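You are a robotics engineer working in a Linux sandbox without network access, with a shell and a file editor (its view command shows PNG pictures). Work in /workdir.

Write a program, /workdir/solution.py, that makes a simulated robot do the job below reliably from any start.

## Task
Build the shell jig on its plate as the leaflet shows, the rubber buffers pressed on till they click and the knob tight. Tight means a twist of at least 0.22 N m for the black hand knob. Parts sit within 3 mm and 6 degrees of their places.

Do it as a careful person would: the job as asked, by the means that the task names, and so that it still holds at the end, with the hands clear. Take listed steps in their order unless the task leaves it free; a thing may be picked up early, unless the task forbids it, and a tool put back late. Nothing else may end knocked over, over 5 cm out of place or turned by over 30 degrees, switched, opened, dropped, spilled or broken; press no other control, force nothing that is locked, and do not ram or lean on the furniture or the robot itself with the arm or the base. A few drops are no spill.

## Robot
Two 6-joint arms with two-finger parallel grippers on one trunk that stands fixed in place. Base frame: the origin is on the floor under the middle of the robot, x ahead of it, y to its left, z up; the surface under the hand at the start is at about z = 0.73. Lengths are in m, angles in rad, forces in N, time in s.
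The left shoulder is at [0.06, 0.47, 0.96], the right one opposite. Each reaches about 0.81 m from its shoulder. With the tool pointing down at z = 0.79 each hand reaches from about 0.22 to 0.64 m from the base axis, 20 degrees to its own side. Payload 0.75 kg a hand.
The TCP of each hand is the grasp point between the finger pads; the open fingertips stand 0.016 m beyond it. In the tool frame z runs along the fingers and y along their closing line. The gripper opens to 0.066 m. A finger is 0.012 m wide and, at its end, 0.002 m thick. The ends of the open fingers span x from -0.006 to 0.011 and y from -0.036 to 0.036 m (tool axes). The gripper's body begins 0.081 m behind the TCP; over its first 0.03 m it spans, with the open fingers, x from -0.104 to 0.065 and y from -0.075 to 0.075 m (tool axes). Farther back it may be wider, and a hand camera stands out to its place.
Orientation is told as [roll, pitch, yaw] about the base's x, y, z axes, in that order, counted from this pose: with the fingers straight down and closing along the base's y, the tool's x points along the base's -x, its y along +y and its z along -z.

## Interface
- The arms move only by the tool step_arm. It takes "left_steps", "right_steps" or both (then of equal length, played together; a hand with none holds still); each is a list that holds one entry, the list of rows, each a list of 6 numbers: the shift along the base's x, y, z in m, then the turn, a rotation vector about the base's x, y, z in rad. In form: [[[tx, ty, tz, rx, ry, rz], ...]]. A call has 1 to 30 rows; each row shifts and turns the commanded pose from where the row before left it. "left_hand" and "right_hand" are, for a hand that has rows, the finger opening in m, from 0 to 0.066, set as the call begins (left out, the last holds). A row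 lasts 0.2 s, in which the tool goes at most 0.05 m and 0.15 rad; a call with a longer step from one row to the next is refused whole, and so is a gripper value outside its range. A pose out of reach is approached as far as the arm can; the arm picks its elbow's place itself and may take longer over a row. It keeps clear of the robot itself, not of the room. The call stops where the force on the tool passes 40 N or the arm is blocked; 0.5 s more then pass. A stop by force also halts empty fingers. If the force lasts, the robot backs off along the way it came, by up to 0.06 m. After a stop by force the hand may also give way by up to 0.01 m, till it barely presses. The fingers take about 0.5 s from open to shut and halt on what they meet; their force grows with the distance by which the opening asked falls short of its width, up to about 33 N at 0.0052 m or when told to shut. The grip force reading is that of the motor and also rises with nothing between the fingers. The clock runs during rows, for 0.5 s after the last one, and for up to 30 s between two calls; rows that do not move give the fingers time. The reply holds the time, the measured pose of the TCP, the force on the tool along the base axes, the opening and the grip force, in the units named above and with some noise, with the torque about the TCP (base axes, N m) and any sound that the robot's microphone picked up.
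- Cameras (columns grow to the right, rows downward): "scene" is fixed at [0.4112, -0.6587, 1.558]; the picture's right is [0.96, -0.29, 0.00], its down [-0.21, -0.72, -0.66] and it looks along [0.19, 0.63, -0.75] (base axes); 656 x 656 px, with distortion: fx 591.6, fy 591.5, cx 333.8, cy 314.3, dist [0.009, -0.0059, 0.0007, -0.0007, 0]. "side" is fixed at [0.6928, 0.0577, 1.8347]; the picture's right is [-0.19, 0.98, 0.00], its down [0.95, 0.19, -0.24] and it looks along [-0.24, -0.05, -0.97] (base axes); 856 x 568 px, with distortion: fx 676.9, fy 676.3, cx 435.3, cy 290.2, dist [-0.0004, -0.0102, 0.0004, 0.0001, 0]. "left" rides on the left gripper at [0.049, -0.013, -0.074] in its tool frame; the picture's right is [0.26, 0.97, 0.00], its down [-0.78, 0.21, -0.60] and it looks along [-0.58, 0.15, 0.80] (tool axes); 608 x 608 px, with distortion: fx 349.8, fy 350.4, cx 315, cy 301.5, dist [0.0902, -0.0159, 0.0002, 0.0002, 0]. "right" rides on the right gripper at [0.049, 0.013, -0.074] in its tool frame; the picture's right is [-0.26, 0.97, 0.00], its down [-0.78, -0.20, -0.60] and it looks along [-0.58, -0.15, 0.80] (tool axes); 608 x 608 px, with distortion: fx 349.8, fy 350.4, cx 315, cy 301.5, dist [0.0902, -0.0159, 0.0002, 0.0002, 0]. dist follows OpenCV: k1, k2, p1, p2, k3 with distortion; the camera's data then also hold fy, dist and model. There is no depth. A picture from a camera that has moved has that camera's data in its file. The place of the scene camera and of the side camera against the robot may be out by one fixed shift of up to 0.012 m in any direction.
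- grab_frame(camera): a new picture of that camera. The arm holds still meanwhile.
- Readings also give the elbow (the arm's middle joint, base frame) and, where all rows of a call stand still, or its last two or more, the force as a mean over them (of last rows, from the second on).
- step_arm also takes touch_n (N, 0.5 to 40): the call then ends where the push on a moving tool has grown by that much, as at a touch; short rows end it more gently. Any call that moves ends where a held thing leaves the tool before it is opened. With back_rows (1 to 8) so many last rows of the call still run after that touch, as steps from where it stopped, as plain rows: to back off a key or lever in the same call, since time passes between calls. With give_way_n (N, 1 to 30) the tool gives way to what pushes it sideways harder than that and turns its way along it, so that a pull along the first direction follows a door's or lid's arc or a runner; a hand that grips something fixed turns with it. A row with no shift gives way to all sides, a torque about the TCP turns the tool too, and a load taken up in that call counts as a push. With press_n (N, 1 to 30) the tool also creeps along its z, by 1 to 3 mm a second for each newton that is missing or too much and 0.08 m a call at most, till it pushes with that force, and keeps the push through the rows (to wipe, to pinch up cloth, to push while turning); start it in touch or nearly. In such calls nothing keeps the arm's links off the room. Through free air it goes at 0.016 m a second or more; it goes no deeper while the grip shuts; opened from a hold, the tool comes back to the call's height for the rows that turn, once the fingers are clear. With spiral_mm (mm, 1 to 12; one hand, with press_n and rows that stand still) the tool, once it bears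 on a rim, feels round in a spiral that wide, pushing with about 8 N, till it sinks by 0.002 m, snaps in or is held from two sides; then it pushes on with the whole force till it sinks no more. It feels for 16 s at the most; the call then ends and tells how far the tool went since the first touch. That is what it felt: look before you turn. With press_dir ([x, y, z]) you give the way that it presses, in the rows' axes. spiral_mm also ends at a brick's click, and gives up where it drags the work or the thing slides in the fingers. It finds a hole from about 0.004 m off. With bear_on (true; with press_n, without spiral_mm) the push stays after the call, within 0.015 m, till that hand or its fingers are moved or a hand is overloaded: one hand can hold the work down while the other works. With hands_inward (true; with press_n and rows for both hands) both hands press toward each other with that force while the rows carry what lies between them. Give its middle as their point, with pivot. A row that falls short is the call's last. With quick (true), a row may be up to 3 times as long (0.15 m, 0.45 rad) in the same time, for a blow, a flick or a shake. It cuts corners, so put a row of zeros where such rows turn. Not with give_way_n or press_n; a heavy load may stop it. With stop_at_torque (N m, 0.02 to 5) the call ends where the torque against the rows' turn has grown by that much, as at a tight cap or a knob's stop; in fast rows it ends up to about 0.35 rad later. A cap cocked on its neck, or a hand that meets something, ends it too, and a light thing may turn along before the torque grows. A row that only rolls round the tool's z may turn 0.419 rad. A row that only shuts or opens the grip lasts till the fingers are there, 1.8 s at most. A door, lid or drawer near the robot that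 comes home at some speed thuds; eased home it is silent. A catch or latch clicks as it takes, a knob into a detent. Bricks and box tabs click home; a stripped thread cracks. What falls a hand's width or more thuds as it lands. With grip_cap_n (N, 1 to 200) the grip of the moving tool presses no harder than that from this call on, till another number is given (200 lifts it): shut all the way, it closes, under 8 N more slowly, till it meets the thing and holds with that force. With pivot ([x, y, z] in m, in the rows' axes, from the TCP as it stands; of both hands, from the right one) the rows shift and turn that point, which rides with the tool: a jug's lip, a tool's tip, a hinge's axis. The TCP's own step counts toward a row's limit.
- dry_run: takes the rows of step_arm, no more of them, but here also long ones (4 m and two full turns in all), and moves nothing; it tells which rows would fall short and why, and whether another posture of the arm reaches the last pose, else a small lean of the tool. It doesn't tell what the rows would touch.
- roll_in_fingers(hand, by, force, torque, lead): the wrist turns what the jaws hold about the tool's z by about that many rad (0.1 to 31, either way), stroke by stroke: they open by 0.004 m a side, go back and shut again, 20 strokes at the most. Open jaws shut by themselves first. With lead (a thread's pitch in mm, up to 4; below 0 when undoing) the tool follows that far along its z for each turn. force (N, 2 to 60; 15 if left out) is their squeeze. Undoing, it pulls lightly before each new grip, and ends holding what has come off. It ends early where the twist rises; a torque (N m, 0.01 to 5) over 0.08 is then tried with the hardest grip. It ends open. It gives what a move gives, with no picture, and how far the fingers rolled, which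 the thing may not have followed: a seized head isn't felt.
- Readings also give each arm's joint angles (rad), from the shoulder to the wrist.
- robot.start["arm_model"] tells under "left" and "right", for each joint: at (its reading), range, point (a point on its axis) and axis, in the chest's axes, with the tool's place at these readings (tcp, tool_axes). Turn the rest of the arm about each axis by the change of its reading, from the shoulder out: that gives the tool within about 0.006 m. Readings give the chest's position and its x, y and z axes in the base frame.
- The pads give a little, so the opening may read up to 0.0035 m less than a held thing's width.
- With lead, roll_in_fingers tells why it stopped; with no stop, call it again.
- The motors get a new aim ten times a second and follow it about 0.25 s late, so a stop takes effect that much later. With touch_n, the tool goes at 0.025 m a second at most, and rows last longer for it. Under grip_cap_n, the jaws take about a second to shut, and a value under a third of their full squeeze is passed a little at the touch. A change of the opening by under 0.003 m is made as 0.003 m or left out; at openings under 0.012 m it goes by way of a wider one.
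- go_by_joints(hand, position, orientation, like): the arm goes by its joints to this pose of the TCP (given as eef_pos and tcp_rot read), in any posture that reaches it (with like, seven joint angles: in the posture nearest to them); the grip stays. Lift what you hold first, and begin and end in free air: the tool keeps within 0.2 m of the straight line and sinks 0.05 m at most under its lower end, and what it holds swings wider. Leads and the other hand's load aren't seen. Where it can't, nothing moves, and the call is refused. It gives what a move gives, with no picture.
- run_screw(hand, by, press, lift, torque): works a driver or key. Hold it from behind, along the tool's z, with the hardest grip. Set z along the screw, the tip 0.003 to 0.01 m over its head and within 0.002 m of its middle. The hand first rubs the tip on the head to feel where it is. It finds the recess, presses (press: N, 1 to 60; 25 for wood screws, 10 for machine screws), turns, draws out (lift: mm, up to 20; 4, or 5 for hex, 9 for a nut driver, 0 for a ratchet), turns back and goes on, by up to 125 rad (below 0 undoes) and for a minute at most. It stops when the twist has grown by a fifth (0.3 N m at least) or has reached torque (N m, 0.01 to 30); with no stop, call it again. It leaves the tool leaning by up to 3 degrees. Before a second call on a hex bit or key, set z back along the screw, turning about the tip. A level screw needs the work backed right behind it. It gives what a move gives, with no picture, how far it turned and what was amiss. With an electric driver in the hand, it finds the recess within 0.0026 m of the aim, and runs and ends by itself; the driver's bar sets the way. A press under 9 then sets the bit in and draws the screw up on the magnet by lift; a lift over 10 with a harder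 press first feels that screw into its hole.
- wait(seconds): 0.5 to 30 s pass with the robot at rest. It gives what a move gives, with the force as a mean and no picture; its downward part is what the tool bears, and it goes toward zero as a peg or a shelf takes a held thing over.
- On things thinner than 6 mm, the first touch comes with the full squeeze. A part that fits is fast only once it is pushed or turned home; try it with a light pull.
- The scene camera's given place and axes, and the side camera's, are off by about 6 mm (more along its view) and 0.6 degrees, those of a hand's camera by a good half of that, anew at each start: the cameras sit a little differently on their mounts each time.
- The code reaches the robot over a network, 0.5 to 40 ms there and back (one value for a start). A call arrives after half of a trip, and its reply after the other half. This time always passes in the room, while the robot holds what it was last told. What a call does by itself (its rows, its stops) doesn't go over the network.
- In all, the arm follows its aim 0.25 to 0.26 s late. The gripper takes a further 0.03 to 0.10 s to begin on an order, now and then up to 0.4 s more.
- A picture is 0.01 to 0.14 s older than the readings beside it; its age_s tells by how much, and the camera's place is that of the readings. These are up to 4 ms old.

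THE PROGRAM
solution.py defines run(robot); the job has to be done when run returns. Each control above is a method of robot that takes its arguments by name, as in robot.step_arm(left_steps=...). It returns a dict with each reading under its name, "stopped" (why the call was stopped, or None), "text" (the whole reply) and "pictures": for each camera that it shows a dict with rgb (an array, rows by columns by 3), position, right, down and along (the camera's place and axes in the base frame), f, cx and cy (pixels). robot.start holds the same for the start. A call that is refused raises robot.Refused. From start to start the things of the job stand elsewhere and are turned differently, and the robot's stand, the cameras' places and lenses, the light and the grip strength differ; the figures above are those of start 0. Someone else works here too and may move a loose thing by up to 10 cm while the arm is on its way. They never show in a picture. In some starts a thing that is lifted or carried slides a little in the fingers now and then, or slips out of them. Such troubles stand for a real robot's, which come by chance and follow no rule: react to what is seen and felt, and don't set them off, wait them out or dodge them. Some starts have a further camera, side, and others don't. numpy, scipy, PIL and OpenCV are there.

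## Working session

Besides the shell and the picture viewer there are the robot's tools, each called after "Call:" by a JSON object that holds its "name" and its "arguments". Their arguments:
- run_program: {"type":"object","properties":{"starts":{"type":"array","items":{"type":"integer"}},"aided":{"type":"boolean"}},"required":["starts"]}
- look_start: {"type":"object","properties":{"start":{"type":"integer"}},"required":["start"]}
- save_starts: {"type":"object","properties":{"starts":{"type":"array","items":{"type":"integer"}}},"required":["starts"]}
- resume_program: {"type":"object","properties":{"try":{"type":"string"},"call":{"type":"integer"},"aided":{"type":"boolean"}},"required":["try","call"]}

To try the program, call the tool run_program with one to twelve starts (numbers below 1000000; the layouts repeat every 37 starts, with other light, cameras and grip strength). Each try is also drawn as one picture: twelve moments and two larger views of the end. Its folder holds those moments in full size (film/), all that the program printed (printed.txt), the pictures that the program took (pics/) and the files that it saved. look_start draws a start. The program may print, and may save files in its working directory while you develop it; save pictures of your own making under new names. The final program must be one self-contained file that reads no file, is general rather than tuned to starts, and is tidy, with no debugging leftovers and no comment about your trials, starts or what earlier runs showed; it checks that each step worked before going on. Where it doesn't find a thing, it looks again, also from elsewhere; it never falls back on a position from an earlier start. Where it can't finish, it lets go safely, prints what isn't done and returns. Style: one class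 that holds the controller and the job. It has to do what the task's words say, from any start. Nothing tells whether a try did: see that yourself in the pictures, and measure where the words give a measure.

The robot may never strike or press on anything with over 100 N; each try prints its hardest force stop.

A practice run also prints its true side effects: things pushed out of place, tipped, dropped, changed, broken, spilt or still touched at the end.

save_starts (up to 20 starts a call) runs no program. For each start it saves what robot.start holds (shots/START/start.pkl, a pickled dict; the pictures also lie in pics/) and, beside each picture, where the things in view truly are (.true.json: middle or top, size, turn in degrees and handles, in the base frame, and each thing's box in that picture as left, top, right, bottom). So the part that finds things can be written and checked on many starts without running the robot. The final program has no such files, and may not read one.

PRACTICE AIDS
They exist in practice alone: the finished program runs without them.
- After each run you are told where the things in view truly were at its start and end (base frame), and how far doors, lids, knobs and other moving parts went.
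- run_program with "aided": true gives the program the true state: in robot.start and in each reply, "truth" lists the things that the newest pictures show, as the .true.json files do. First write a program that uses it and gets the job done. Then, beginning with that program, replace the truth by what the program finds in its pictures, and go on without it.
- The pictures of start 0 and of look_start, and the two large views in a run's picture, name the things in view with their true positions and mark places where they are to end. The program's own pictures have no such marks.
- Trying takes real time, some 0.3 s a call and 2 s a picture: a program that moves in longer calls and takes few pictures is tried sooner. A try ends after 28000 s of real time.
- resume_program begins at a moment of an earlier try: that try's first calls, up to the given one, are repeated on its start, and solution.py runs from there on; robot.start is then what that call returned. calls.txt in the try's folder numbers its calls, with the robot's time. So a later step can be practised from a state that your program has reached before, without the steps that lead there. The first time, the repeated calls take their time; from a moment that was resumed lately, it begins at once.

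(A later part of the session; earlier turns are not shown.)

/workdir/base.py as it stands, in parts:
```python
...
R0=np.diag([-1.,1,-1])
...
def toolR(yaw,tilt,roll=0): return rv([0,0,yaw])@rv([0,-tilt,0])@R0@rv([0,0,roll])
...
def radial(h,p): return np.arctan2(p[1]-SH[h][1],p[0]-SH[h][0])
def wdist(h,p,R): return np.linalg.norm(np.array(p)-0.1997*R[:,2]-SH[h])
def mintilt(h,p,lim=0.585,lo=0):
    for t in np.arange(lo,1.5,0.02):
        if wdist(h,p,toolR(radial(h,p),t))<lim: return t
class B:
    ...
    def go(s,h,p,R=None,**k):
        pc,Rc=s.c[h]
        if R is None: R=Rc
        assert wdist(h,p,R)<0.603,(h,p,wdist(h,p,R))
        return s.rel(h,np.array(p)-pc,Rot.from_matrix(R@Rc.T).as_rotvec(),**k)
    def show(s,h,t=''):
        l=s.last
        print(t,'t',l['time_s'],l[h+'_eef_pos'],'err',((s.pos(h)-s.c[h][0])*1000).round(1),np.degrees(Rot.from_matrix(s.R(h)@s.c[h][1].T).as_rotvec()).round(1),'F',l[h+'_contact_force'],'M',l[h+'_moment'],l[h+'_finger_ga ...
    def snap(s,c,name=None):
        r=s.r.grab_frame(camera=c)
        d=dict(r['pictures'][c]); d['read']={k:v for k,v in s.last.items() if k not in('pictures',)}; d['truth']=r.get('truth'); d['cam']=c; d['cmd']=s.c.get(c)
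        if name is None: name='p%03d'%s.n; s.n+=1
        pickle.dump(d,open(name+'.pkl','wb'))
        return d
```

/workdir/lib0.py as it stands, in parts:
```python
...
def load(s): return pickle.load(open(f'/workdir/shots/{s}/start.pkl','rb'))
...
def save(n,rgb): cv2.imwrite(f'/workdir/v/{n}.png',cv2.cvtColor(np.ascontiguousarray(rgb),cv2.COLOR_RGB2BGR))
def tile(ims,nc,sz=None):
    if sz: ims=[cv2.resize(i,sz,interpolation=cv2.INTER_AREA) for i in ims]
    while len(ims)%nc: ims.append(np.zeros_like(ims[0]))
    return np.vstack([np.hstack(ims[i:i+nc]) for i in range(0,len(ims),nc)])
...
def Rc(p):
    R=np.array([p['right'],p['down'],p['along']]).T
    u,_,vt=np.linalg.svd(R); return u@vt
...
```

View /workdir/v/a.png

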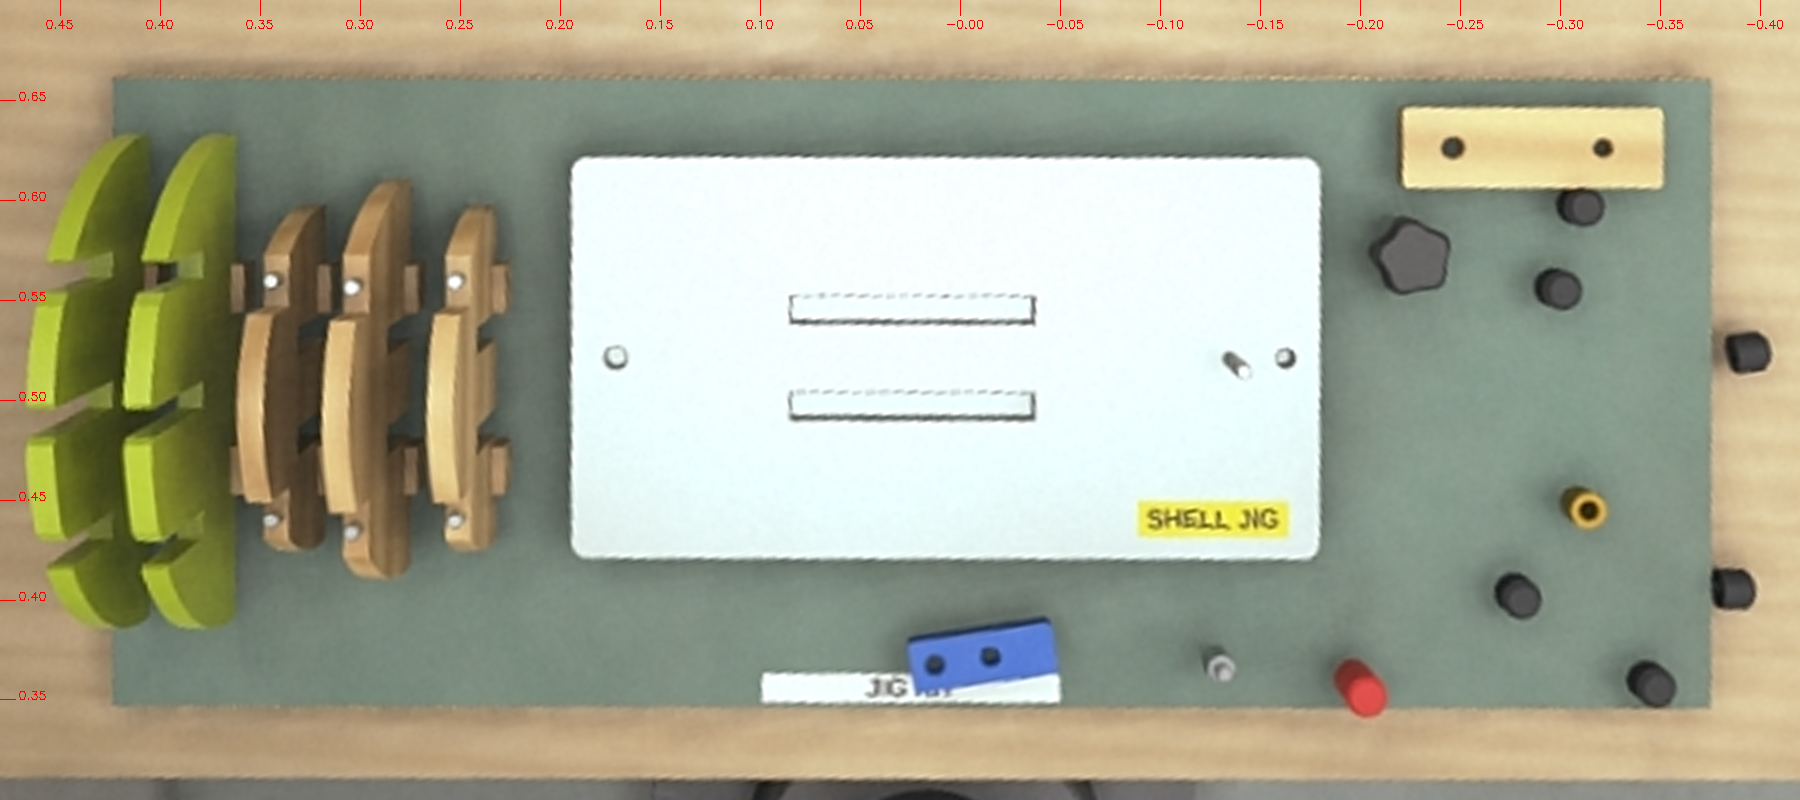

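```bash
cd /workdir; cat > meas.py <<'E'
# measurement tools (development only)
from lib0 import *
from scipy.spatial.transform import Rotation as Rot
from scipy.optimize import least_squares
def rv(w): return cv2.Rodrigues(np.array(w,float))[0]
class Cam:
    def __init__(s,p):
        s.d=p; s.R0=Rc(p); s.p0=np.array(p['position'],float); s.R=s.R0.copy(); s.p=s.p0.copy()
        s.rgb=p['rgb']; s.img=cv2.GaussianBlur(p['rgb'].astype(np.float32),(0,0),0.6)
        dark=(s.img.max(2)<(62 if np.median(s.img)<170 else 95)).astype(np.uint8)
        n,l,st,_=cv2.connectedComponentsWithStats(cv2.morphologyEx(dark,cv2.MORPH_OPEN,np.ones((5,5))))
        m=np.isin(l,[i for i in range(1,n) if st[i,4]>3000])
        s.mask=cv2.dilate(m.astype(np.uint8),np.ones((11,11)))>0
    def proj(s,X,R=None,p=None):
        R=s.R if R is None else R; p=s.p if p is None else p
        c=(X-p)@R; z=np.maximum(c[:,2],1e-3); x=c[:,0]/z; y=c[:,1]/z; r2=np.minimum(x*x+y*y,2.5); k1,k2,p1,p2,_=s.d['dist']
        g=1+k1*r2+k2*r2*r2
        return np.c_[s.d['f']*(x*g+2*p1*x*y+p2*(r2+2*x*x))+s.d['cx'],s.d['fy']*(y*g+p1*(r2+2*y*y)+2*p2*x*y)+s.d['cy']]
    def asdict(s):
        d=dict(s.d); d['position']=s.p; d['right'],d['down'],d['along']=s.R.T; return d
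    def ok(s,uv):
        H,W=s.mask.shape; o=(uv[:,0]>3)&(uv[:,0]<W-4)&(uv[:,1]>3)&(uv[:,1]<H-4)
        i=np.clip(uv,0,[W-1,H-1]).astype(int); return o&~s.mask[i[:,1],i[:,0]]
    def normals(s,P,T):
        uv=s.proj(P); t=s.proj(P+T*1e-4)-uv; t/=np.linalg.norm(t,axis=1)[:,None]+1e-12
        return uv,np.c_[-t[:,1],t[:,0]]
    def search(s,uv,n,r):
        o=np.arange(-r-1.5,r+2); t=np.c_[n[:,1],-n[:,0]]; v=0
        for a in(-1.5,0,1.5):
            q=(uv[:,None]+a*t[:,None]+o[None,:,None]*n[:,None]).astype(np.float32)
            v=v+cv2.remap(s.img,q[...,0],q[...,1],cv2.INTER_LINEAR,borderMode=cv2.BORDER_REPLICATE)/3
        g=np.linalg.norm(np.diff(v,axis=1),axis=2)
        a,b,c=g[:,:-2],g[:,1:-1],g[:,2:]
        pk=(b>a)&(b>=c); off=np.arange(-r,r+1)+0.5*(a-c)/np.minimum(a-2*b+c,-1e-6)*pk
        return off,b*pk
def seg(a,b,n):
    a=np.array(a,float);b=np.array(b,float); f=(np.arange(n)+0.5)/n
    return a+f[:,None]*(b-a),np.tile((b-a)/np.linalg.norm(b-a),(n,1))
def circ(c,r,n,a0=0,a1=2*np.pi):
    a=a0+(np.arange(n)+0.5)/n*(a1-a0)
    return np.array(c)+r*np.c_[np.cos(a),np.sin(a),0*a],np.c_[-np.sin(a),np.cos(a),0*a]
def match(c,P,T,sig,thr=5):
    uv,n=c.normals(P,T); ok=c.ok(uv)&(((P-c.p)@c.R)[:,2]>0.02); idx=np.nonzero(ok)[0]
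    if len(idx)<3: return idx[:0],uv[:0],uv[:0],np.zeros(0)
    off,g=c.search(uv[idx],n[idx],int(np.ceil(2.5*sig)))
    w=(g/(g+15))**2*(g>thr)*np.exp(-0.5*(off/sig)**2); k=w.argmax(1); a=np.arange(len(k))
    m=uv[idx]+n[idx]*off[a,k][:,None]; W=w[a,k]/(w.sum(1)+0.08)*c.ok(m)
    return idx,m,n[idx],W
def fitcam(c,P,T,sigs=(8,5,3,2,1.5,1,1),sr=0.08,sp=0.02):
    for sig in sigs:
        for it in range(2):
            idx,m,n,W=match(c,P,T,sig)
            if len(idx)<3: return 0
            f=lambda x:((c.proj(P[idx],rv(x[:3])@c.R,c.p+x[3:])-m)*n).sum(1)*np.sqrt(W)/sig
            r=f(np.zeros(6)); J=np.array([(f(e*1e-6)-r)/1e-6 for e in np.eye(6)]).T
            x0=np.r_[Rot.from_matrix(c.R@c.R0.T).as_rotvec(),c.p-c.p0]; L=np.r_[[1/sr]*3,[1/sp]*3]*3
            x=np.linalg.lstsq(np.vstack([J,np.diag(L)]),-np.r_[r,L*x0],rcond=None)[0]
            c.R=rv(x[:3])@c.R; c.p=c.p+x[3:]
    return W.sum()
def coarse(c,P,T,rng=50,rolls=np.radians([-4,-2,0,2,4]),top=6):
    g=cv2.GaussianBlur(c.img,(0,0),1.0); gx=cv2.Sobel(g,cv2.CV_32F,1,0)/8; gy=cv2.Sobel(g,cv2.CV_32F,0,1)/8
    M=[]
    for a in np.arange(12)*np.pi/12:
        d=np.linalg.norm(gx*np.cos(a)+gy*np.sin(a),axis=2); e=np.linalg.norm(-gx*np.sin(a)+gy*np.cos(a),axis=2)
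        v=np.maximum(d-2*e,0); v=v/(v+4)*~c.mask; M.append(cv2.GaussianBlur(cv2.dilate(v,np.ones((5,5))),(0,0),2.5))
    M=np.array(M); res=[]; H,W=c.mask.shape
    for ro in rolls:
        for a in np.arange(-rng,rng+1,5)/350:
            for b in np.arange(-rng,rng+1,5)/350:
                R=c.R@rv([a,b,ro])
                if a==-rng/350 and b==a: 
                    uv,n=c.normals(P,T); bi=np.round(np.arctan2(n[:,1],n[:,0])/np.pi*12).astype(int)%12
                uv=c.proj(P,R).round().astype(int); o=(uv[:,0]>=0)&(uv[:,0]<W)&(uv[:,1]>=0)&(uv[:,1]<H)
                res.append((M[bi[o],uv[o,1],uv[o,0]].sum(),a,b,ro))
    res.sort(reverse=True); out=[]
    for r in res:
        if all(np.hypot(r[1]-o[1],r[2]-o[2])>0.03 for o in out): out.append(r)
        if len(out)>=top: break
    return [c.R@rv(o[1:]) for o in out]
def draw(c,P,sc=1,col=(255,0,0),im=None):
    if im is None: im=cv2.resize(c.rgb,None,fx=sc,fy=sc,interpolation=cv2.INTER_CUBIC)
    uv=c.proj(P)[((P-c.p)@c.R)[:,2]>0.01]
    for u in uv:
        if abs(u).max()<3000: cv2.circle(im,tuple((((u+0.5)*sc-0.5)*16).astype(int)),14,col,-1,cv2.LINE_AA,4)
    return im
E
cat > m1.py <<'E'
from meas import *
G=dict(px=0.1,py0=-0.204,py1=0.17,pz=0.754,sx=0.024,sw=0.007,sl=0.061,hy=0.148,hr=0.006,ey=-0.186,er=0.005,
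 lx0=-0.09,lx1=-0.072,ly0=-0.188,ly1=-0.113,mx0=-0.175,mx1=0.14,my0=-0.40,my1=0.40,bx0=0.085,bx1=0.125,by0=-0.375,by1=-0.245,bz=0.754,
 kx0=-0.173,kx1=-0.158,ky0=-0.075,ky1=0.075,pr=0.008,b1r=0.0055,b2r=0.0045,b1y=-0.27,b2y=-0.345)
O=np.array([0.52,0.03,0])
def rect(x0,x1,y0,y1,z,nx,ny,c=0):
    return [seg([x0+c,y0,z],[x1-c,y0,z],nx),seg([x1,y0+c,z],[x1,y1-c,z],ny),seg([x1-c,y1,z],[x0+c,y1,z],nx),seg([x0,y1-c,z],[x0,y0+c,z],ny)]
def model(G):
    g=type('g',(),G); E=[]
    E+=rect(-g.px,g.px,g.py0,g.py1,g.pz,40,70,0.01)
    for i,(a,b) in enumerate([(g.px-g.pr,g.py1-g.pr),(-g.px+g.pr,g.py1-g.pr),(-g.px+g.pr,g.py0+g.pr),(g.px-g.pr,g.py0+g.pr)]): E.append(circ([a,b,g.pz],g.pr,4,i*np.pi/2,(i+1)*np.pi/2))
    for s in(-1,1): E+=rect(s*g.sx-g.sw,s*g.sx+g.sw,-g.sl,g.sl,g.pz,6,25)
    E+=[circ([0,g.hy,g.pz],g.hr,14),circ([0,g.ey,g.pz],g.er,14)]
    E+=rect(g.lx0,g.lx1,g.ly0,g.ly1,g.pz,10,30)
    E+=rect(g.mx0,g.mx1,g.my0,g.my1,0.742,50,120)
    E+=rect(g.kx0,g.kx1,g.ky0,g.ky1,0.742,6,25)
    E+=rect(g.bx0,g.bx1,g.by0,g.by1,g.bz,10,25,0.003)
    E+=[circ([(g.bx0+g.bx1)/2,g.b1y,g.bz],g.b1r,12),circ([(g.bx0+g.bx1)/2,g.b2y,g.bz],g.b2r,12)]
    return np.vstack([e[0] for e in E])+O,np.vstack([e[1] for e in E])
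if __name__=='__main__':
    P,T=model(G); cams={}; ims=[]
    for i in [0,1,2,3,4,5,6,7,8,9,10,11,12,13,14,15,16,17,18,19,20,22,23,29,31,32,33,34]:
        c=Cam(pk(f'runs/006_start0/p{i:03d}.pkl')); best=None
        for R in coarse(c,P[::2],T[::2],rolls=[-0.03,0,0.03],top=5):
            c.R=R; c.p=c.p0.copy(); s=fitcam(c,P,T,sigs=(10,7,5,3,2,1.5))
            if best is None or s>best[0]: best=(s,c.R,c.p)
        s,c.R,c.p=best; cams[i]=(c.R,c.p)
        print(i,round(s),np.degrees(Rot.from_matrix(c.R@c.R0.T).as_rotvec()).round(1),((c.p-c.p0)*1000).round(1))
        im=draw(c,P)[::-1,::-1].copy(); cv2.putText(im,str(i),(250,40),0,1.3,(255,0,0),3); ims.append(im)
    pickle.dump(cams,open('cams.pkl','wb'))
    save('a',tile(ims,7,(280,280)))
E
time python3 m1.py
```

```text
0 534 [-2.4 -2.4 -0.2] [-0.6  4.3 -5.3]
1 399 [-1.9 -2.5  0.6] [-0.7 -0.9 -6. ]
2 289 [-2.4 -2.   0.5] [ 2.3  1.3 -3.7]
3 191 [-2.2 -1.9  0.9] [ 2.3 -0.3 -3.7]
4 150 [-1.6 -0.4  1.8] [ 2.  -0.3 -0.9]
5 184 [-2.  -1.6  0.6] [ 2.4  1.  -2.5]
6 131 [-1.9 -1.6  0.7] [-0.2  1.3 -2.4]
7 90 [-1.9 -1.1  1.2] [ 0.3  4.5 -2.7]
8 98 [-2.1 -0.8  1.4] [ 0.5  4.5 -1.1]
9 355 [-2.1 -1.9  0.8] [ 2.2  0.8 -3.5]
10 334 [-1.6 -0.8  1.3] [ 2.1  0.3 -1.4]
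11 398 [-1.4 -0.7  1.5] [ 3.8  0.7 -2.8]
12 232 [-1.3 -2.   1.5] [ 8.2 -1.3 -7.5]
13 202 [-1.  -1.3  2.3] [11.2  3.5 -6.7]
14 155 [-2.6 -2.   1.2] [ 3.   4.  -7.5]
15 145 [-0.1  0.9  2.3] [-26.3  16.3 -14.5]
16 78 [-0.5  1.7  3.6] [-31.2   8.   -9.4]
17 67 [-2.  -0.5  1.2] [3.7 0.5 1.5]
18 82 [-2.2  0.1  0.6] [ 9.2  6.  -2.2]
19 160 [-1.6  3.6  5.3] [-22.4   7.1   9.2]
20 517 [-1.1 -0.1  1.9] [ 1.9  5.2 -0.2]
22 188 [-3.  -1.2  0.2] [  8.1   7.5 -12.2]
23 91 [ 0.7  6.  -0.2] [-10.2 -33.7  29.3]
29 81 [-6.8  4.2 -1.1] [-21.8 -21.4   1.5]
31 413 [-3.8 -1.6  6.9] [ -6.7  -3.4 -13.2]
32 300 [-3.  -0.7  7.2] [-5.7 -7.2 -1.3]
33 141 [-4.8 -0.2  5.7] [ -0.8 -25.6  -1.2]
34 142 [-8.2  0.2  0.9] [  2.9 -14.8  -7.3]
real	0m37.901s
user	0m27.200s
sys	0m1.704s
```

View /workdir/v/a.png

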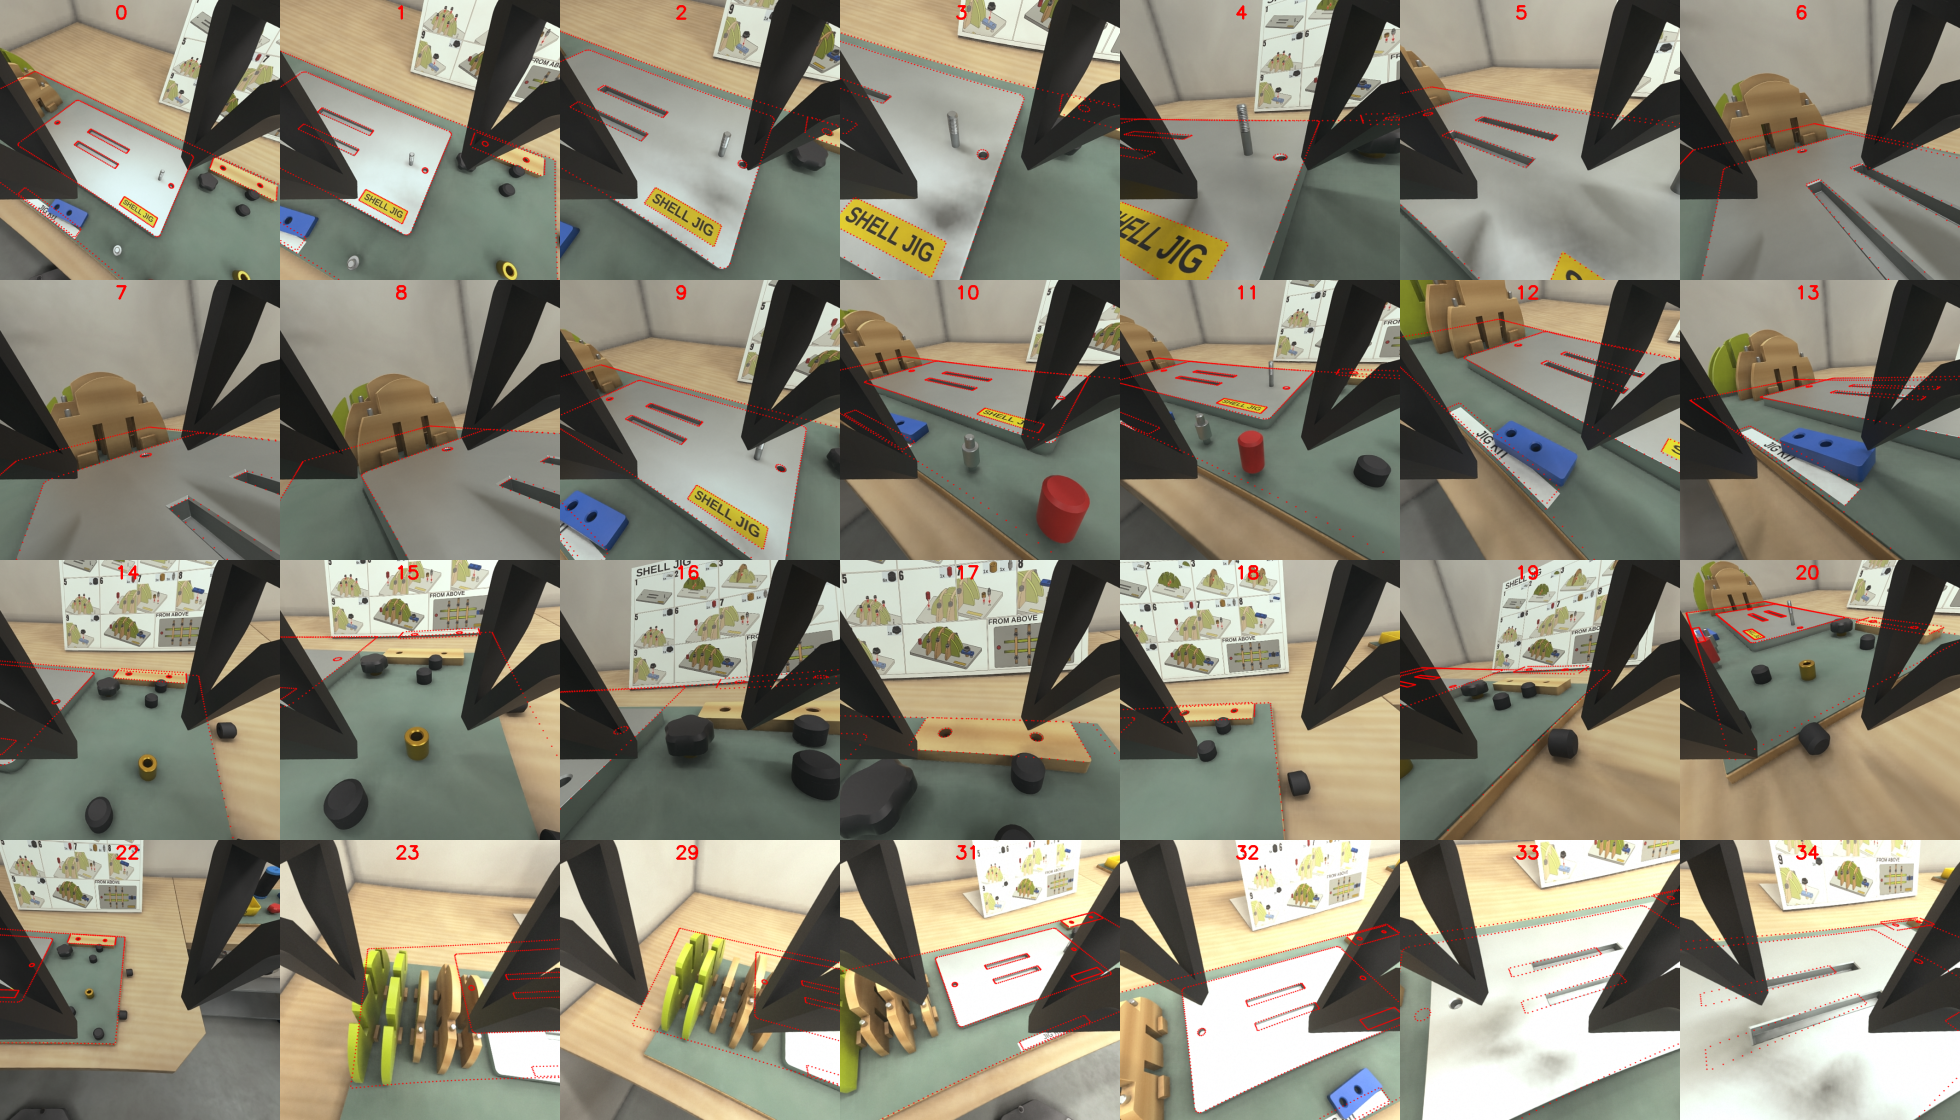

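```bash
cd /workdir; cat > m2.py <<'E'
from m1 import *
import scipy.sparse as sp
def ba(C,G,model,free,sigs,sg=0.003,verbose=True):
    keys=list(free)
    for sig in sigs:
        P,T=model(G); dP=[]
        for k in keys:
            G2=dict(G); G2[k]+=1e-5; dP.append((model(G2)[0]-P)/1e-5)
        n=len(keys)+6*len(C); H=np.zeros((n,n)); b=np.zeros(n)
        for j,c in enumerate(C):
            vis=c.vis(P) if hasattr(c,'vis') else np.ones(len(P),bool)
            v=np.nonzero(vis)[0]
            idx,m,nn,W=match(c,P[v],T[v],sig); idx=v[idx]
            if len(idx)<3: continue
            f=lambda X,R=None,p=None:((c.proj(X,R,p)-m)*nn).sum(1)*np.sqrt(W)/max(sig,1)
            X=P[idx]; r=f(X); g=np.array([(f(X+e*1e-6)-r)/1e-6 for e in np.eye(3)]).T
            J=np.zeros((len(r),n))
            for i in range(len(keys)): J[:,i]=(g*dP[i][idx]).sum(1)
            o=len(keys)+6*j; J[:,o:o+3]=-np.cross(X-c.p,g); J[:,o+3:o+6]=-g
            H+=J.T@J; b-=J.T@r; c.score=W.sum(); c.rms=np.sqrt((r**2).sum()/W.sum())*max(sig,1)
            L=np.r_[[1/0.1]*3,[1/0.01]*3]**2; x0=np.r_[Rot.from_matrix(c.R@c.R0.T).as_rotvec(),c.p-c.p0]
            H[o:o+6,o:o+6]+=np.diag(L); b[o:o+6]-=L*x0
        H+=np.eye(n)*1e-3
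        H[range(len(keys)),range(len(keys))]+=1/sg**2
        x=np.linalg.solve(H,b)
        for i,k in enumerate(keys): G[k]+=x[i]
        for j,c in enumerate(C):
            o=len(keys)+6*j; c.R=rv(x[o:o+3])@c.R; c.p=c.p+x[o+3:o+6]
    sd=np.sqrt(np.diag(np.linalg.inv(H)))
    if verbose: print(' '.join('%s=%.2f(%.2f)'%(k,G[k]*1000,sd[i]*1000) for i,k in enumerate(keys)))
if __name__=='__main__':
    cams=pk('cams.pkl'); C={}
    for i in cams:
        c=Cam(pk(f'runs/006_start0/p{i:03d}.pkl')); c.R,c.p=cams[i]; C[i]=c
    good=[0,1,2,3,4,5,6,7,8,9,10,11,12,13,14,17,18,20,22,31,32]
    free=[k for k in G if k not in('px',)]
    ba([C[i] for i in good],G,model,free,[5,5,4,4,3,3,2,2,2,1.5,1.5,1,1,1])
    P,T=model(G)
    for i,j in [(15,14),(16,17),(19,18),(21,20),(33,32),(34,33),(23,31),(29,31),(30,29),(24,23),(25,24),(26,25),(28,25)]:
        c=C[i]=Cam(pk(f'runs/006_start0/p{i:03d}.pkl')); o=C[j]
        Ri=c.R0@(o.R0.T@o.R); pi=c.p0+o.p-o.p0; best=None; c.R=Ri;c.p=pi
        for R in [Ri]+coarse(c,P[::2],T[::2],rng=20,rolls=[-0.02,0,0.02],top=3):
            c.R=R;c.p=pi; s=fitcam(c,P,T,sigs=(6,4,3,2,1.5),sp=0.008)
            if best is None or s>best[0]*1.1: best=(s,c.R,c.p)
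        c.R,c.p=best[1:]
    good+=[15,16,19,33,34,30]
    ba([C[i] for i in good],G,model,free,[3,3,2,2,2,1.5,1.5,1,1,1])
    for i,c in sorted(C.items()):
        print(i,round(getattr(c,'score',0)),round(getattr(c,'rms',0),2),'w',np.degrees(Rot.from_matrix(c.R@c.R0.T).as_rotvec()).round(1),((c.p-c.p0)*1000).round(1))
    pickle.dump({i:(c.R,c.p) for i,c in C.items()},open('cams2.pkl','wb')); pickle.dump(G,open('G.pkl','wb'))
E
time python3 m2.py
```

```text
py0=-204.41(0.16) py1=172.84(0.19) pz=754.89(0.10) sx=24.02(0.03) sw=6.44(0.03) sl=61.20(0.10) hy=149.24(0.21) hr=4.74(0.11) ey=-187.58(0.19) er=4.41(0.08) lx0=-88.78(0.05) lx1=-70.52(0.05) ly0=-188.66(0.17) ly1=-112.66(0.14) mx0=-178.30(0.11) mx1=136.31(0.18) my0=-405.18(0.31) my1=377.65(0.47) bx0=84.68(0.22) bx1=123.73(0.24) by0=-376.42(0.29) by1=-246.55(0.27) bz=752.26(0.16) kx0=-178.04(0.12) kx1=-163.79(0.11) ky0=-74.73(0.18) ky1=76.68(0.36) pr=8.48(0.31) b1r=5.12(0.11) b2r=4.27(0.10) b1y=-271.48(0.26) b2y=-346.15(0.28)
py0=-204.47(0.15) py1=172.18(0.15) pz=755.23(0.09) sx=24.01(0.03) sw=6.46(0.02) sl=61.31(0.08) hy=149.28(0.17) hr=5.21(0.09) ey=-187.75(0.17) er=4.45(0.07) lx0=-88.78(0.05) lx1=-70.50(0.05) ly0=-188.72(0.16) ly1=-112.62(0.13) mx0=-178.08(0.11) mx1=136.39(0.17) my0=-405.20(0.30) my1=377.01(0.44) bx0=84.62(0.20) bx1=123.61(0.21) by0=-376.16(0.27) by1=-246.68(0.23) bz=752.73(0.12) kx0=-177.87(0.11) kx1=-163.64(0.11) ky0=-74.42(0.18) ky1=76.73(0.35) pr=8.45(0.29) b1r=5.08(0.10) b2r=4.20(0.08) b1y=-271.69(0.23) b2y=-346.01(0.26)
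0 557 0.35 w [-2.1  0.1  0.1] [13.4  1.1  5.9]
1 413 0.49 w [-2.3  0.1  0.3] [11.7  0.7  2.7]
2 317 0.26 w [-2.1 -0.3  0.9] [ 8.1 -0.4  1.7]
3 212 0.33 w [-2.1 -0.3  1. ] [ 7.5 -1.3  0.2]
4 131 1.0 w [-1.6  0.1  2. ] [ 3.8 -1.3  1.5]
5 213 0.51 w [-1.9 -0.7  1.2] [4.6 0.3 0.9]
6 141 0.46 w [-1.9 -0.8  1.1] [ 2.1  4.8 -0.3]
7 95 0.75 w [-1.7 -0.6  1.6] [ 2.4  3.9 -0.9]
8 92 0.52 w [-1.8 -0.8  1.6] [ 0.8  3.8 -0. ]
9 391 0.3 w [-2.  -0.4  1.1] [ 6.  -0.2  3.1]
10 337 0.73 w [-1.3 -0.7  2.1] [ 6.6 -0.6 -1.8]
11 411 0.73 w [-1.2 -0.4  2.3] [ 7.1 -2.5 -0.9]
12 291 0.59 w [-1.9 -1.1  1. ] [3.7 2.  1.1]
13 223 0.59 w [-1.6 -0.9  1.6] [1.2 1.9 0.7]
14 163 0.37 w [-1.7 -0.2  1.8] [ 5.4 -3.1 -0.1]
15 154 0.48 w [-1.6 -0.1  2.1] [ 4.7 -2.8  0.1]
16 88 0.55 w [-1.8 -0.3  1.5] [3.5 0.1 0.5]
17 71 0.68 w [-2.8  0.6  0.5] [5.  2.2 1.9]
18 88 0.7 w [-2.4  2.   1.1] [6.8 1.7 8.6]
19 162 0.71 w [-0.9  0.4  2.1] [4.4 4.7 2.8]
20 535 0.63 w [-0.9  0.5  2. ] [3.8 4.8 1.4]
21 0 0 w [-2.  -0.1  1. ] [ 2.   2.  -0.7]
22 195 0.37 w [-2.3  0.5  0.7] [12.9 -2.9  0.5]
23 0 0 w [-3.3 -0.5  6.9] [4.1 2.1 1.2]
24 0 0 w [-3.5 -1.4  6.9] [ 3.2 -1.1 -8.7]
25 0 0 w [-1.7 -0.4  7.8] [ -2.5 -14.4   0.5]
26 0 0 w [2.9 7.2 8. ] [  2.5 -15.3  -0.4]
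28 0 0 w [-3.3  2.3  5.5] [ 0.7 -2.4  1.9]
29 0 0 w [-4.3 -1.   5.8] [ 6.1  2.5 -5.2]
30 33 0.9 w [-7.4  0.   3. ] [  3.7 -15.2  -1.8]
31 440 0.57 w [-3.3  0.7  7. ] [ 0.  -2.1  4.6]
32 307 0.53 w [-3.2  1.   7.1] [ 2.1 -3.8  4.3]
33 228 0.47 w [-2.9  0.3  7.8] [-0.9 -5.6  2.8]
34 177 0.5 w [-4.   1.2  7.3] [-1.5 -4.6  3.1]
real	0m17.979s
user	0m17.245s
sys	0m1.107s
```

```bash
cd /workdir; python3 -c "
from lib0 import *
def crop(i,x,y,w,h,s=4):
    im=pk(f'runs/006_start0/p{i:03d}.pkl')['rgb'][::-1,::-1]
    im=im[y:y+h,x:x+w].astype(float); im=np.clip((im-im.min())/(np.percentile(im,99.5)-im.min())*255,0,255).astype(np.uint8)
    return cv2.resize(im,(480,480),interpolation=cv2.INTER_CUBIC)
save('a',tile([crop(7,350,440,110,110),crop(34,130,350,110,110),crop(4,230,210,160,160),crop(3,210,230,130,130),crop(10,230,320,110,110),crop(11,235,320,110,110),crop(15,250,345,100,100),crop(16,210,320,140,140),crop(21,200,375,100,100),crop(13,210,300,230,230),crop(12,190,270,210,210),crop(7,120,195,250,250)],4))
"
```

```text
(no output)
```

View /workdir/v/a.png

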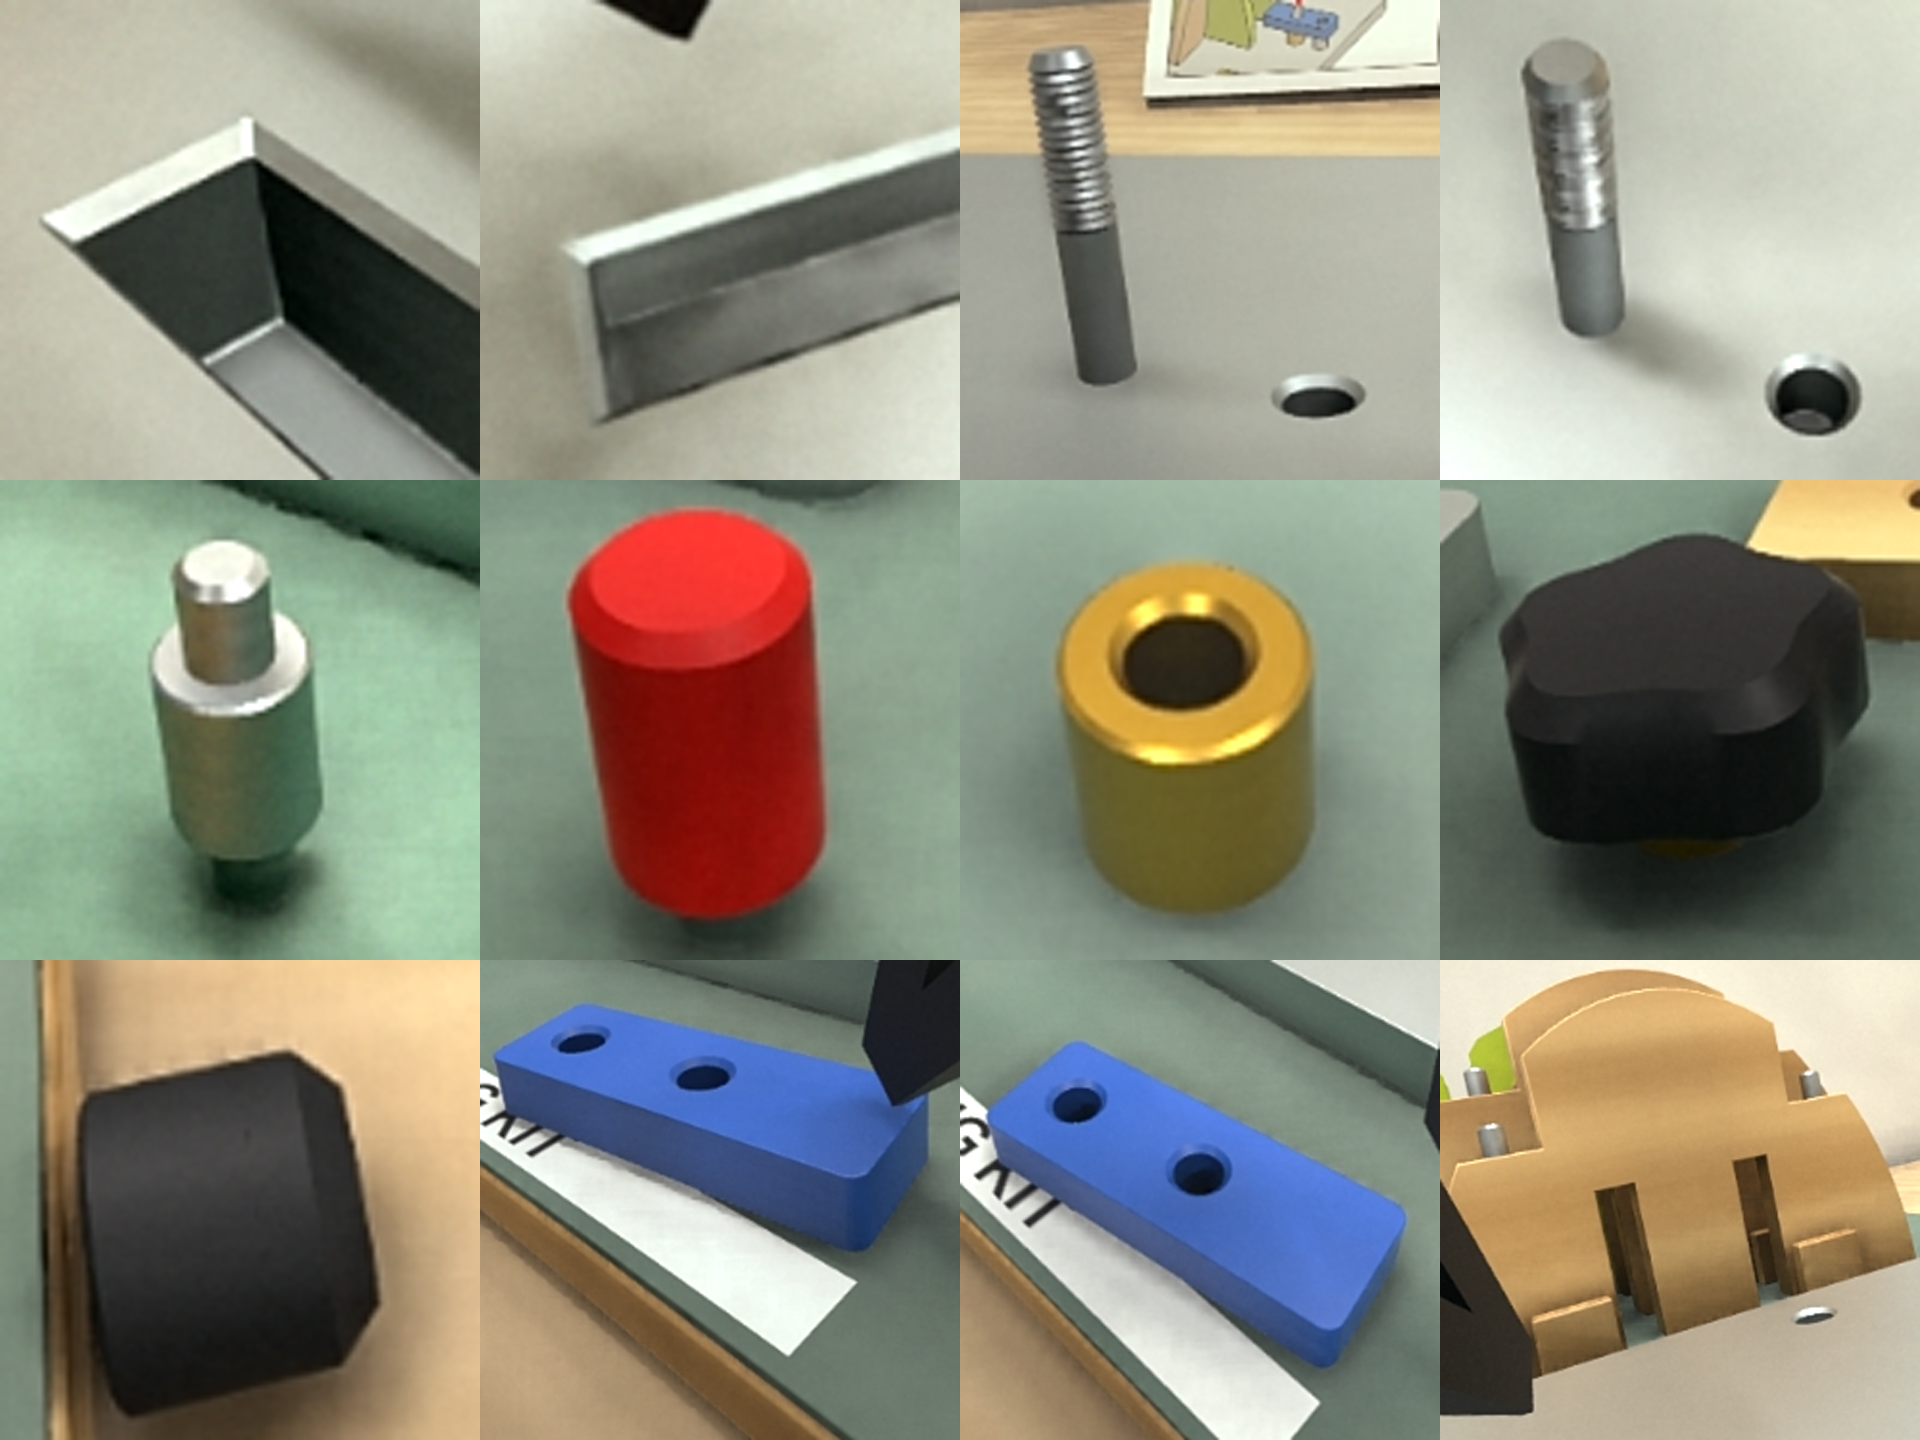

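```bash
cd /workdir; python3 -c "
from lib0 import *
for s in range(40):
    P=load(s)['pictures']; print(s,[(int(np.median(P[c]['rgb'])),round(float((P[c]['rgb'].min(2)>245).mean()),2)) for c in('left','right','scene')],end='; ')
"
cat base.py > solution.py; cat >> solution.py <<'E'
def run(robot):
    b=B(robot); t0=time.time()
    rng=np.random.default_rng(0)
    O=np.array([0.52,0.03,0.755])
    def v(h,p,yaw=None,tilt=None,roll=0,grip=None):
        if yaw is None: yaw=radial(h,p)
        if tilt is None: tilt=mintilt(h,p)
        b.go(h,p,toolR(yaw,tilt,roll),still=2,grip=grip); b.show(h,'%d'%b.n); b.snap(h)
    home={'left':[0.3,0.42,1.02],'right':[0.3,-0.42,1.02]}
    for h in home: b.go(h,home[h],toolR(0,0))
    for h in home:
        sg=1 if h=='left' else -1
        b.go(h,[0.35,0.1*sg,1.0],toolR(-0.6*sg,0))
        n=0
        while n<22:
            p=np.array([rng.uniform(0.3,0.55),rng.uniform(-0.15,0.12) if sg>0 else rng.uniform(-0.25,0.08),rng.uniform(0.84,0.98)])
            R=toolR(radial(h,p)+rng.uniform(-1.0,1.0),rng.uniform(-0.3,0.7),rng.uniform(-0.4,0.4))
            if wdist(h,p,R)>0.595: continue
            c=p+R@[0.049,-0.013*sg,-0.074]; a=R@[-0.58,0.15*sg,0.8]
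            d=O+[0,-0.03,0]-c; d/=np.linalg.norm(d)
            if d@(R@[-0.35,0.1*sg,0.93])<0.93 or c[2]<0.9: continue
            b.go(h,p,R,still=2); b.show(h,'%d'%b.n); b.snap(h); n+=1
        p=np.array([0.42,0.03 if sg>0 else -0.08,0.9]); R=toolR(radial(h,p),0.1)
        for d,w in [([0.02,0,0],[0,0,0]),([0,0.02,0],[0,0,0]),([0,0,0],[0,0,0.1]),([0,0,0],[0.1,0,0])]:
            for s in(1,-1):
                b.go(h,p+s*np.array(d),rv(s*np.array(w))@R); b.go(h,p,R,still=2); b.show(h,'%d'%b.n); b.snap(h)
        for g in [0.05,0.035,0.02,0.0]: v(h,p,tilt=0.1,grip=g)
        b.go(h,[0.35,0.1*sg,1.0],toolR(-0.6*sg,0),grip=0.066)
        b.go(h,home[h],toolR(0,0))
    print('time',time.time()-t0)
    h='left'
    v(h,[0.36,0.50,0.99],yaw=-0.6,tilt=-0.1)
    v(h,[0.42,0.51,0.95],yaw=-0.9,tilt=-0.1)
    v(h,[0.50,0.50,0.93],yaw=-1.5,tilt=-0.0)
    v(h,[0.52,0.50,0.88],yaw=-1.7,tilt=0.1)
    v(h,[0.48,0.50,0.85],yaw=-1.5,tilt=0.1)
    b.go(h,[0.42,0.48,1.0],toolR(-0.5,0))
    b.go(h,home[h],toolR(0,0))
    pickle.dump(b.log,open('log.pkl','wb'))
    print('time',time.time()-t0)
E
```

```text
0 [(160, 0.1), (133, 0.0), (140, 0.0)]; 1 [(126, 0.0), (126, 0.0), (130, 0.0)]; 2 [(142, 0.01), (131, 0.0), (139, 0.0)]; 3 [(146, 0.03), (129, 0.0), (147, 0.0)]; 4 [(121, 0.0), (117, 0.0), (141, 0.0)]; 5 [(125, 0.0), (130, 0.0), (132, 0.0)]; 6 [(146, 0.01), (161, 0.07), (161, 0.01)]; 7 [(164, 0.12), (131, 0.0), (132, 0.0)]; 8 [(140, 0.01), (149, 0.0), (136, 0.0)]; 9 [(123, 0.0), (140, 0.0), (113, 0.0)]; 10 [(100, 0.0), (123, 0.0), (143, 0.0)]; 11 [(116, 0.0), (129, 0.0), (134, 0.0)]; 12 [(133, 0.02), (156, 0.08), (140, 0.0)]; 13 [(131, 0.0), (141, 0.0), (142, 0.0)]; 14 [(143, 0.01), (134, 0.0), (133, 0.0)]; 15 [(127, 0.0), (128, 0.0), (138, 0.0)]; 16 [(119, 0.0), (128, 0.0), (133, 0.0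)]; 17 [(135, 0.0), (140, 0.0), (149, 0.0)]; 18 [(124, 0.0), (104, 0.0), (134, 0.0)]; 19 [(132, 0.0), (145, 0.02), (128, 0.0)]; 20 [(131, 0.0), (130, 0.0), (151, 0.0)]; 21 [(129, 0.0), (141, 0.01), (128, 0.0)]; 22 [(140, 0.11), (155, 0.0), (141, 0.0)]; 23 [(140, 0.0), (145, 0.0), (134, 0.05)]; 24 [(131, 0.0), (137, 0.0), (148, 0.01)]; 25 [(122, 0.0), (122, 0.0), (138, 0.02)]; 26 [(123, 0.0), (119, 0.0), (130, 0.0)]; 27 [(135, 0.01), (138, 0.02), (148, 0.0)]; 28 [(123, 0.0), (140, 0.0), (148, 0.01)]; 29 [(130, 0.04), (139, 0.0), (116, 0.0)]; 30 [(133, 0.0), (157, 0.0), (159, 0.05)]; 31 [(132, 0.03), (138, 0.0), (123, 0.0)]; 32 [(110, 0.0), (138, 0.0), (154, 0.0)]; 33 [(133, 0.0), (147, 0.0), (147, 0.0)]; 34 [(181, 0.15), (166, 0.0), (147, 0.0)]; 35 [(107, 0.0), (153, 0.0), (152, 0.0)]; 36 [(129, 0.0), (131, 0.0), (163, 0.0)]; 37 [(127, 0.0), (135, 0.0), (157, 0.0)]; 38 [(151, 0.01), (169, 0.08), (152, 0.0)]; 39 [(120, 0.0), (138, 0.0), (134, 0.0)]; 
```

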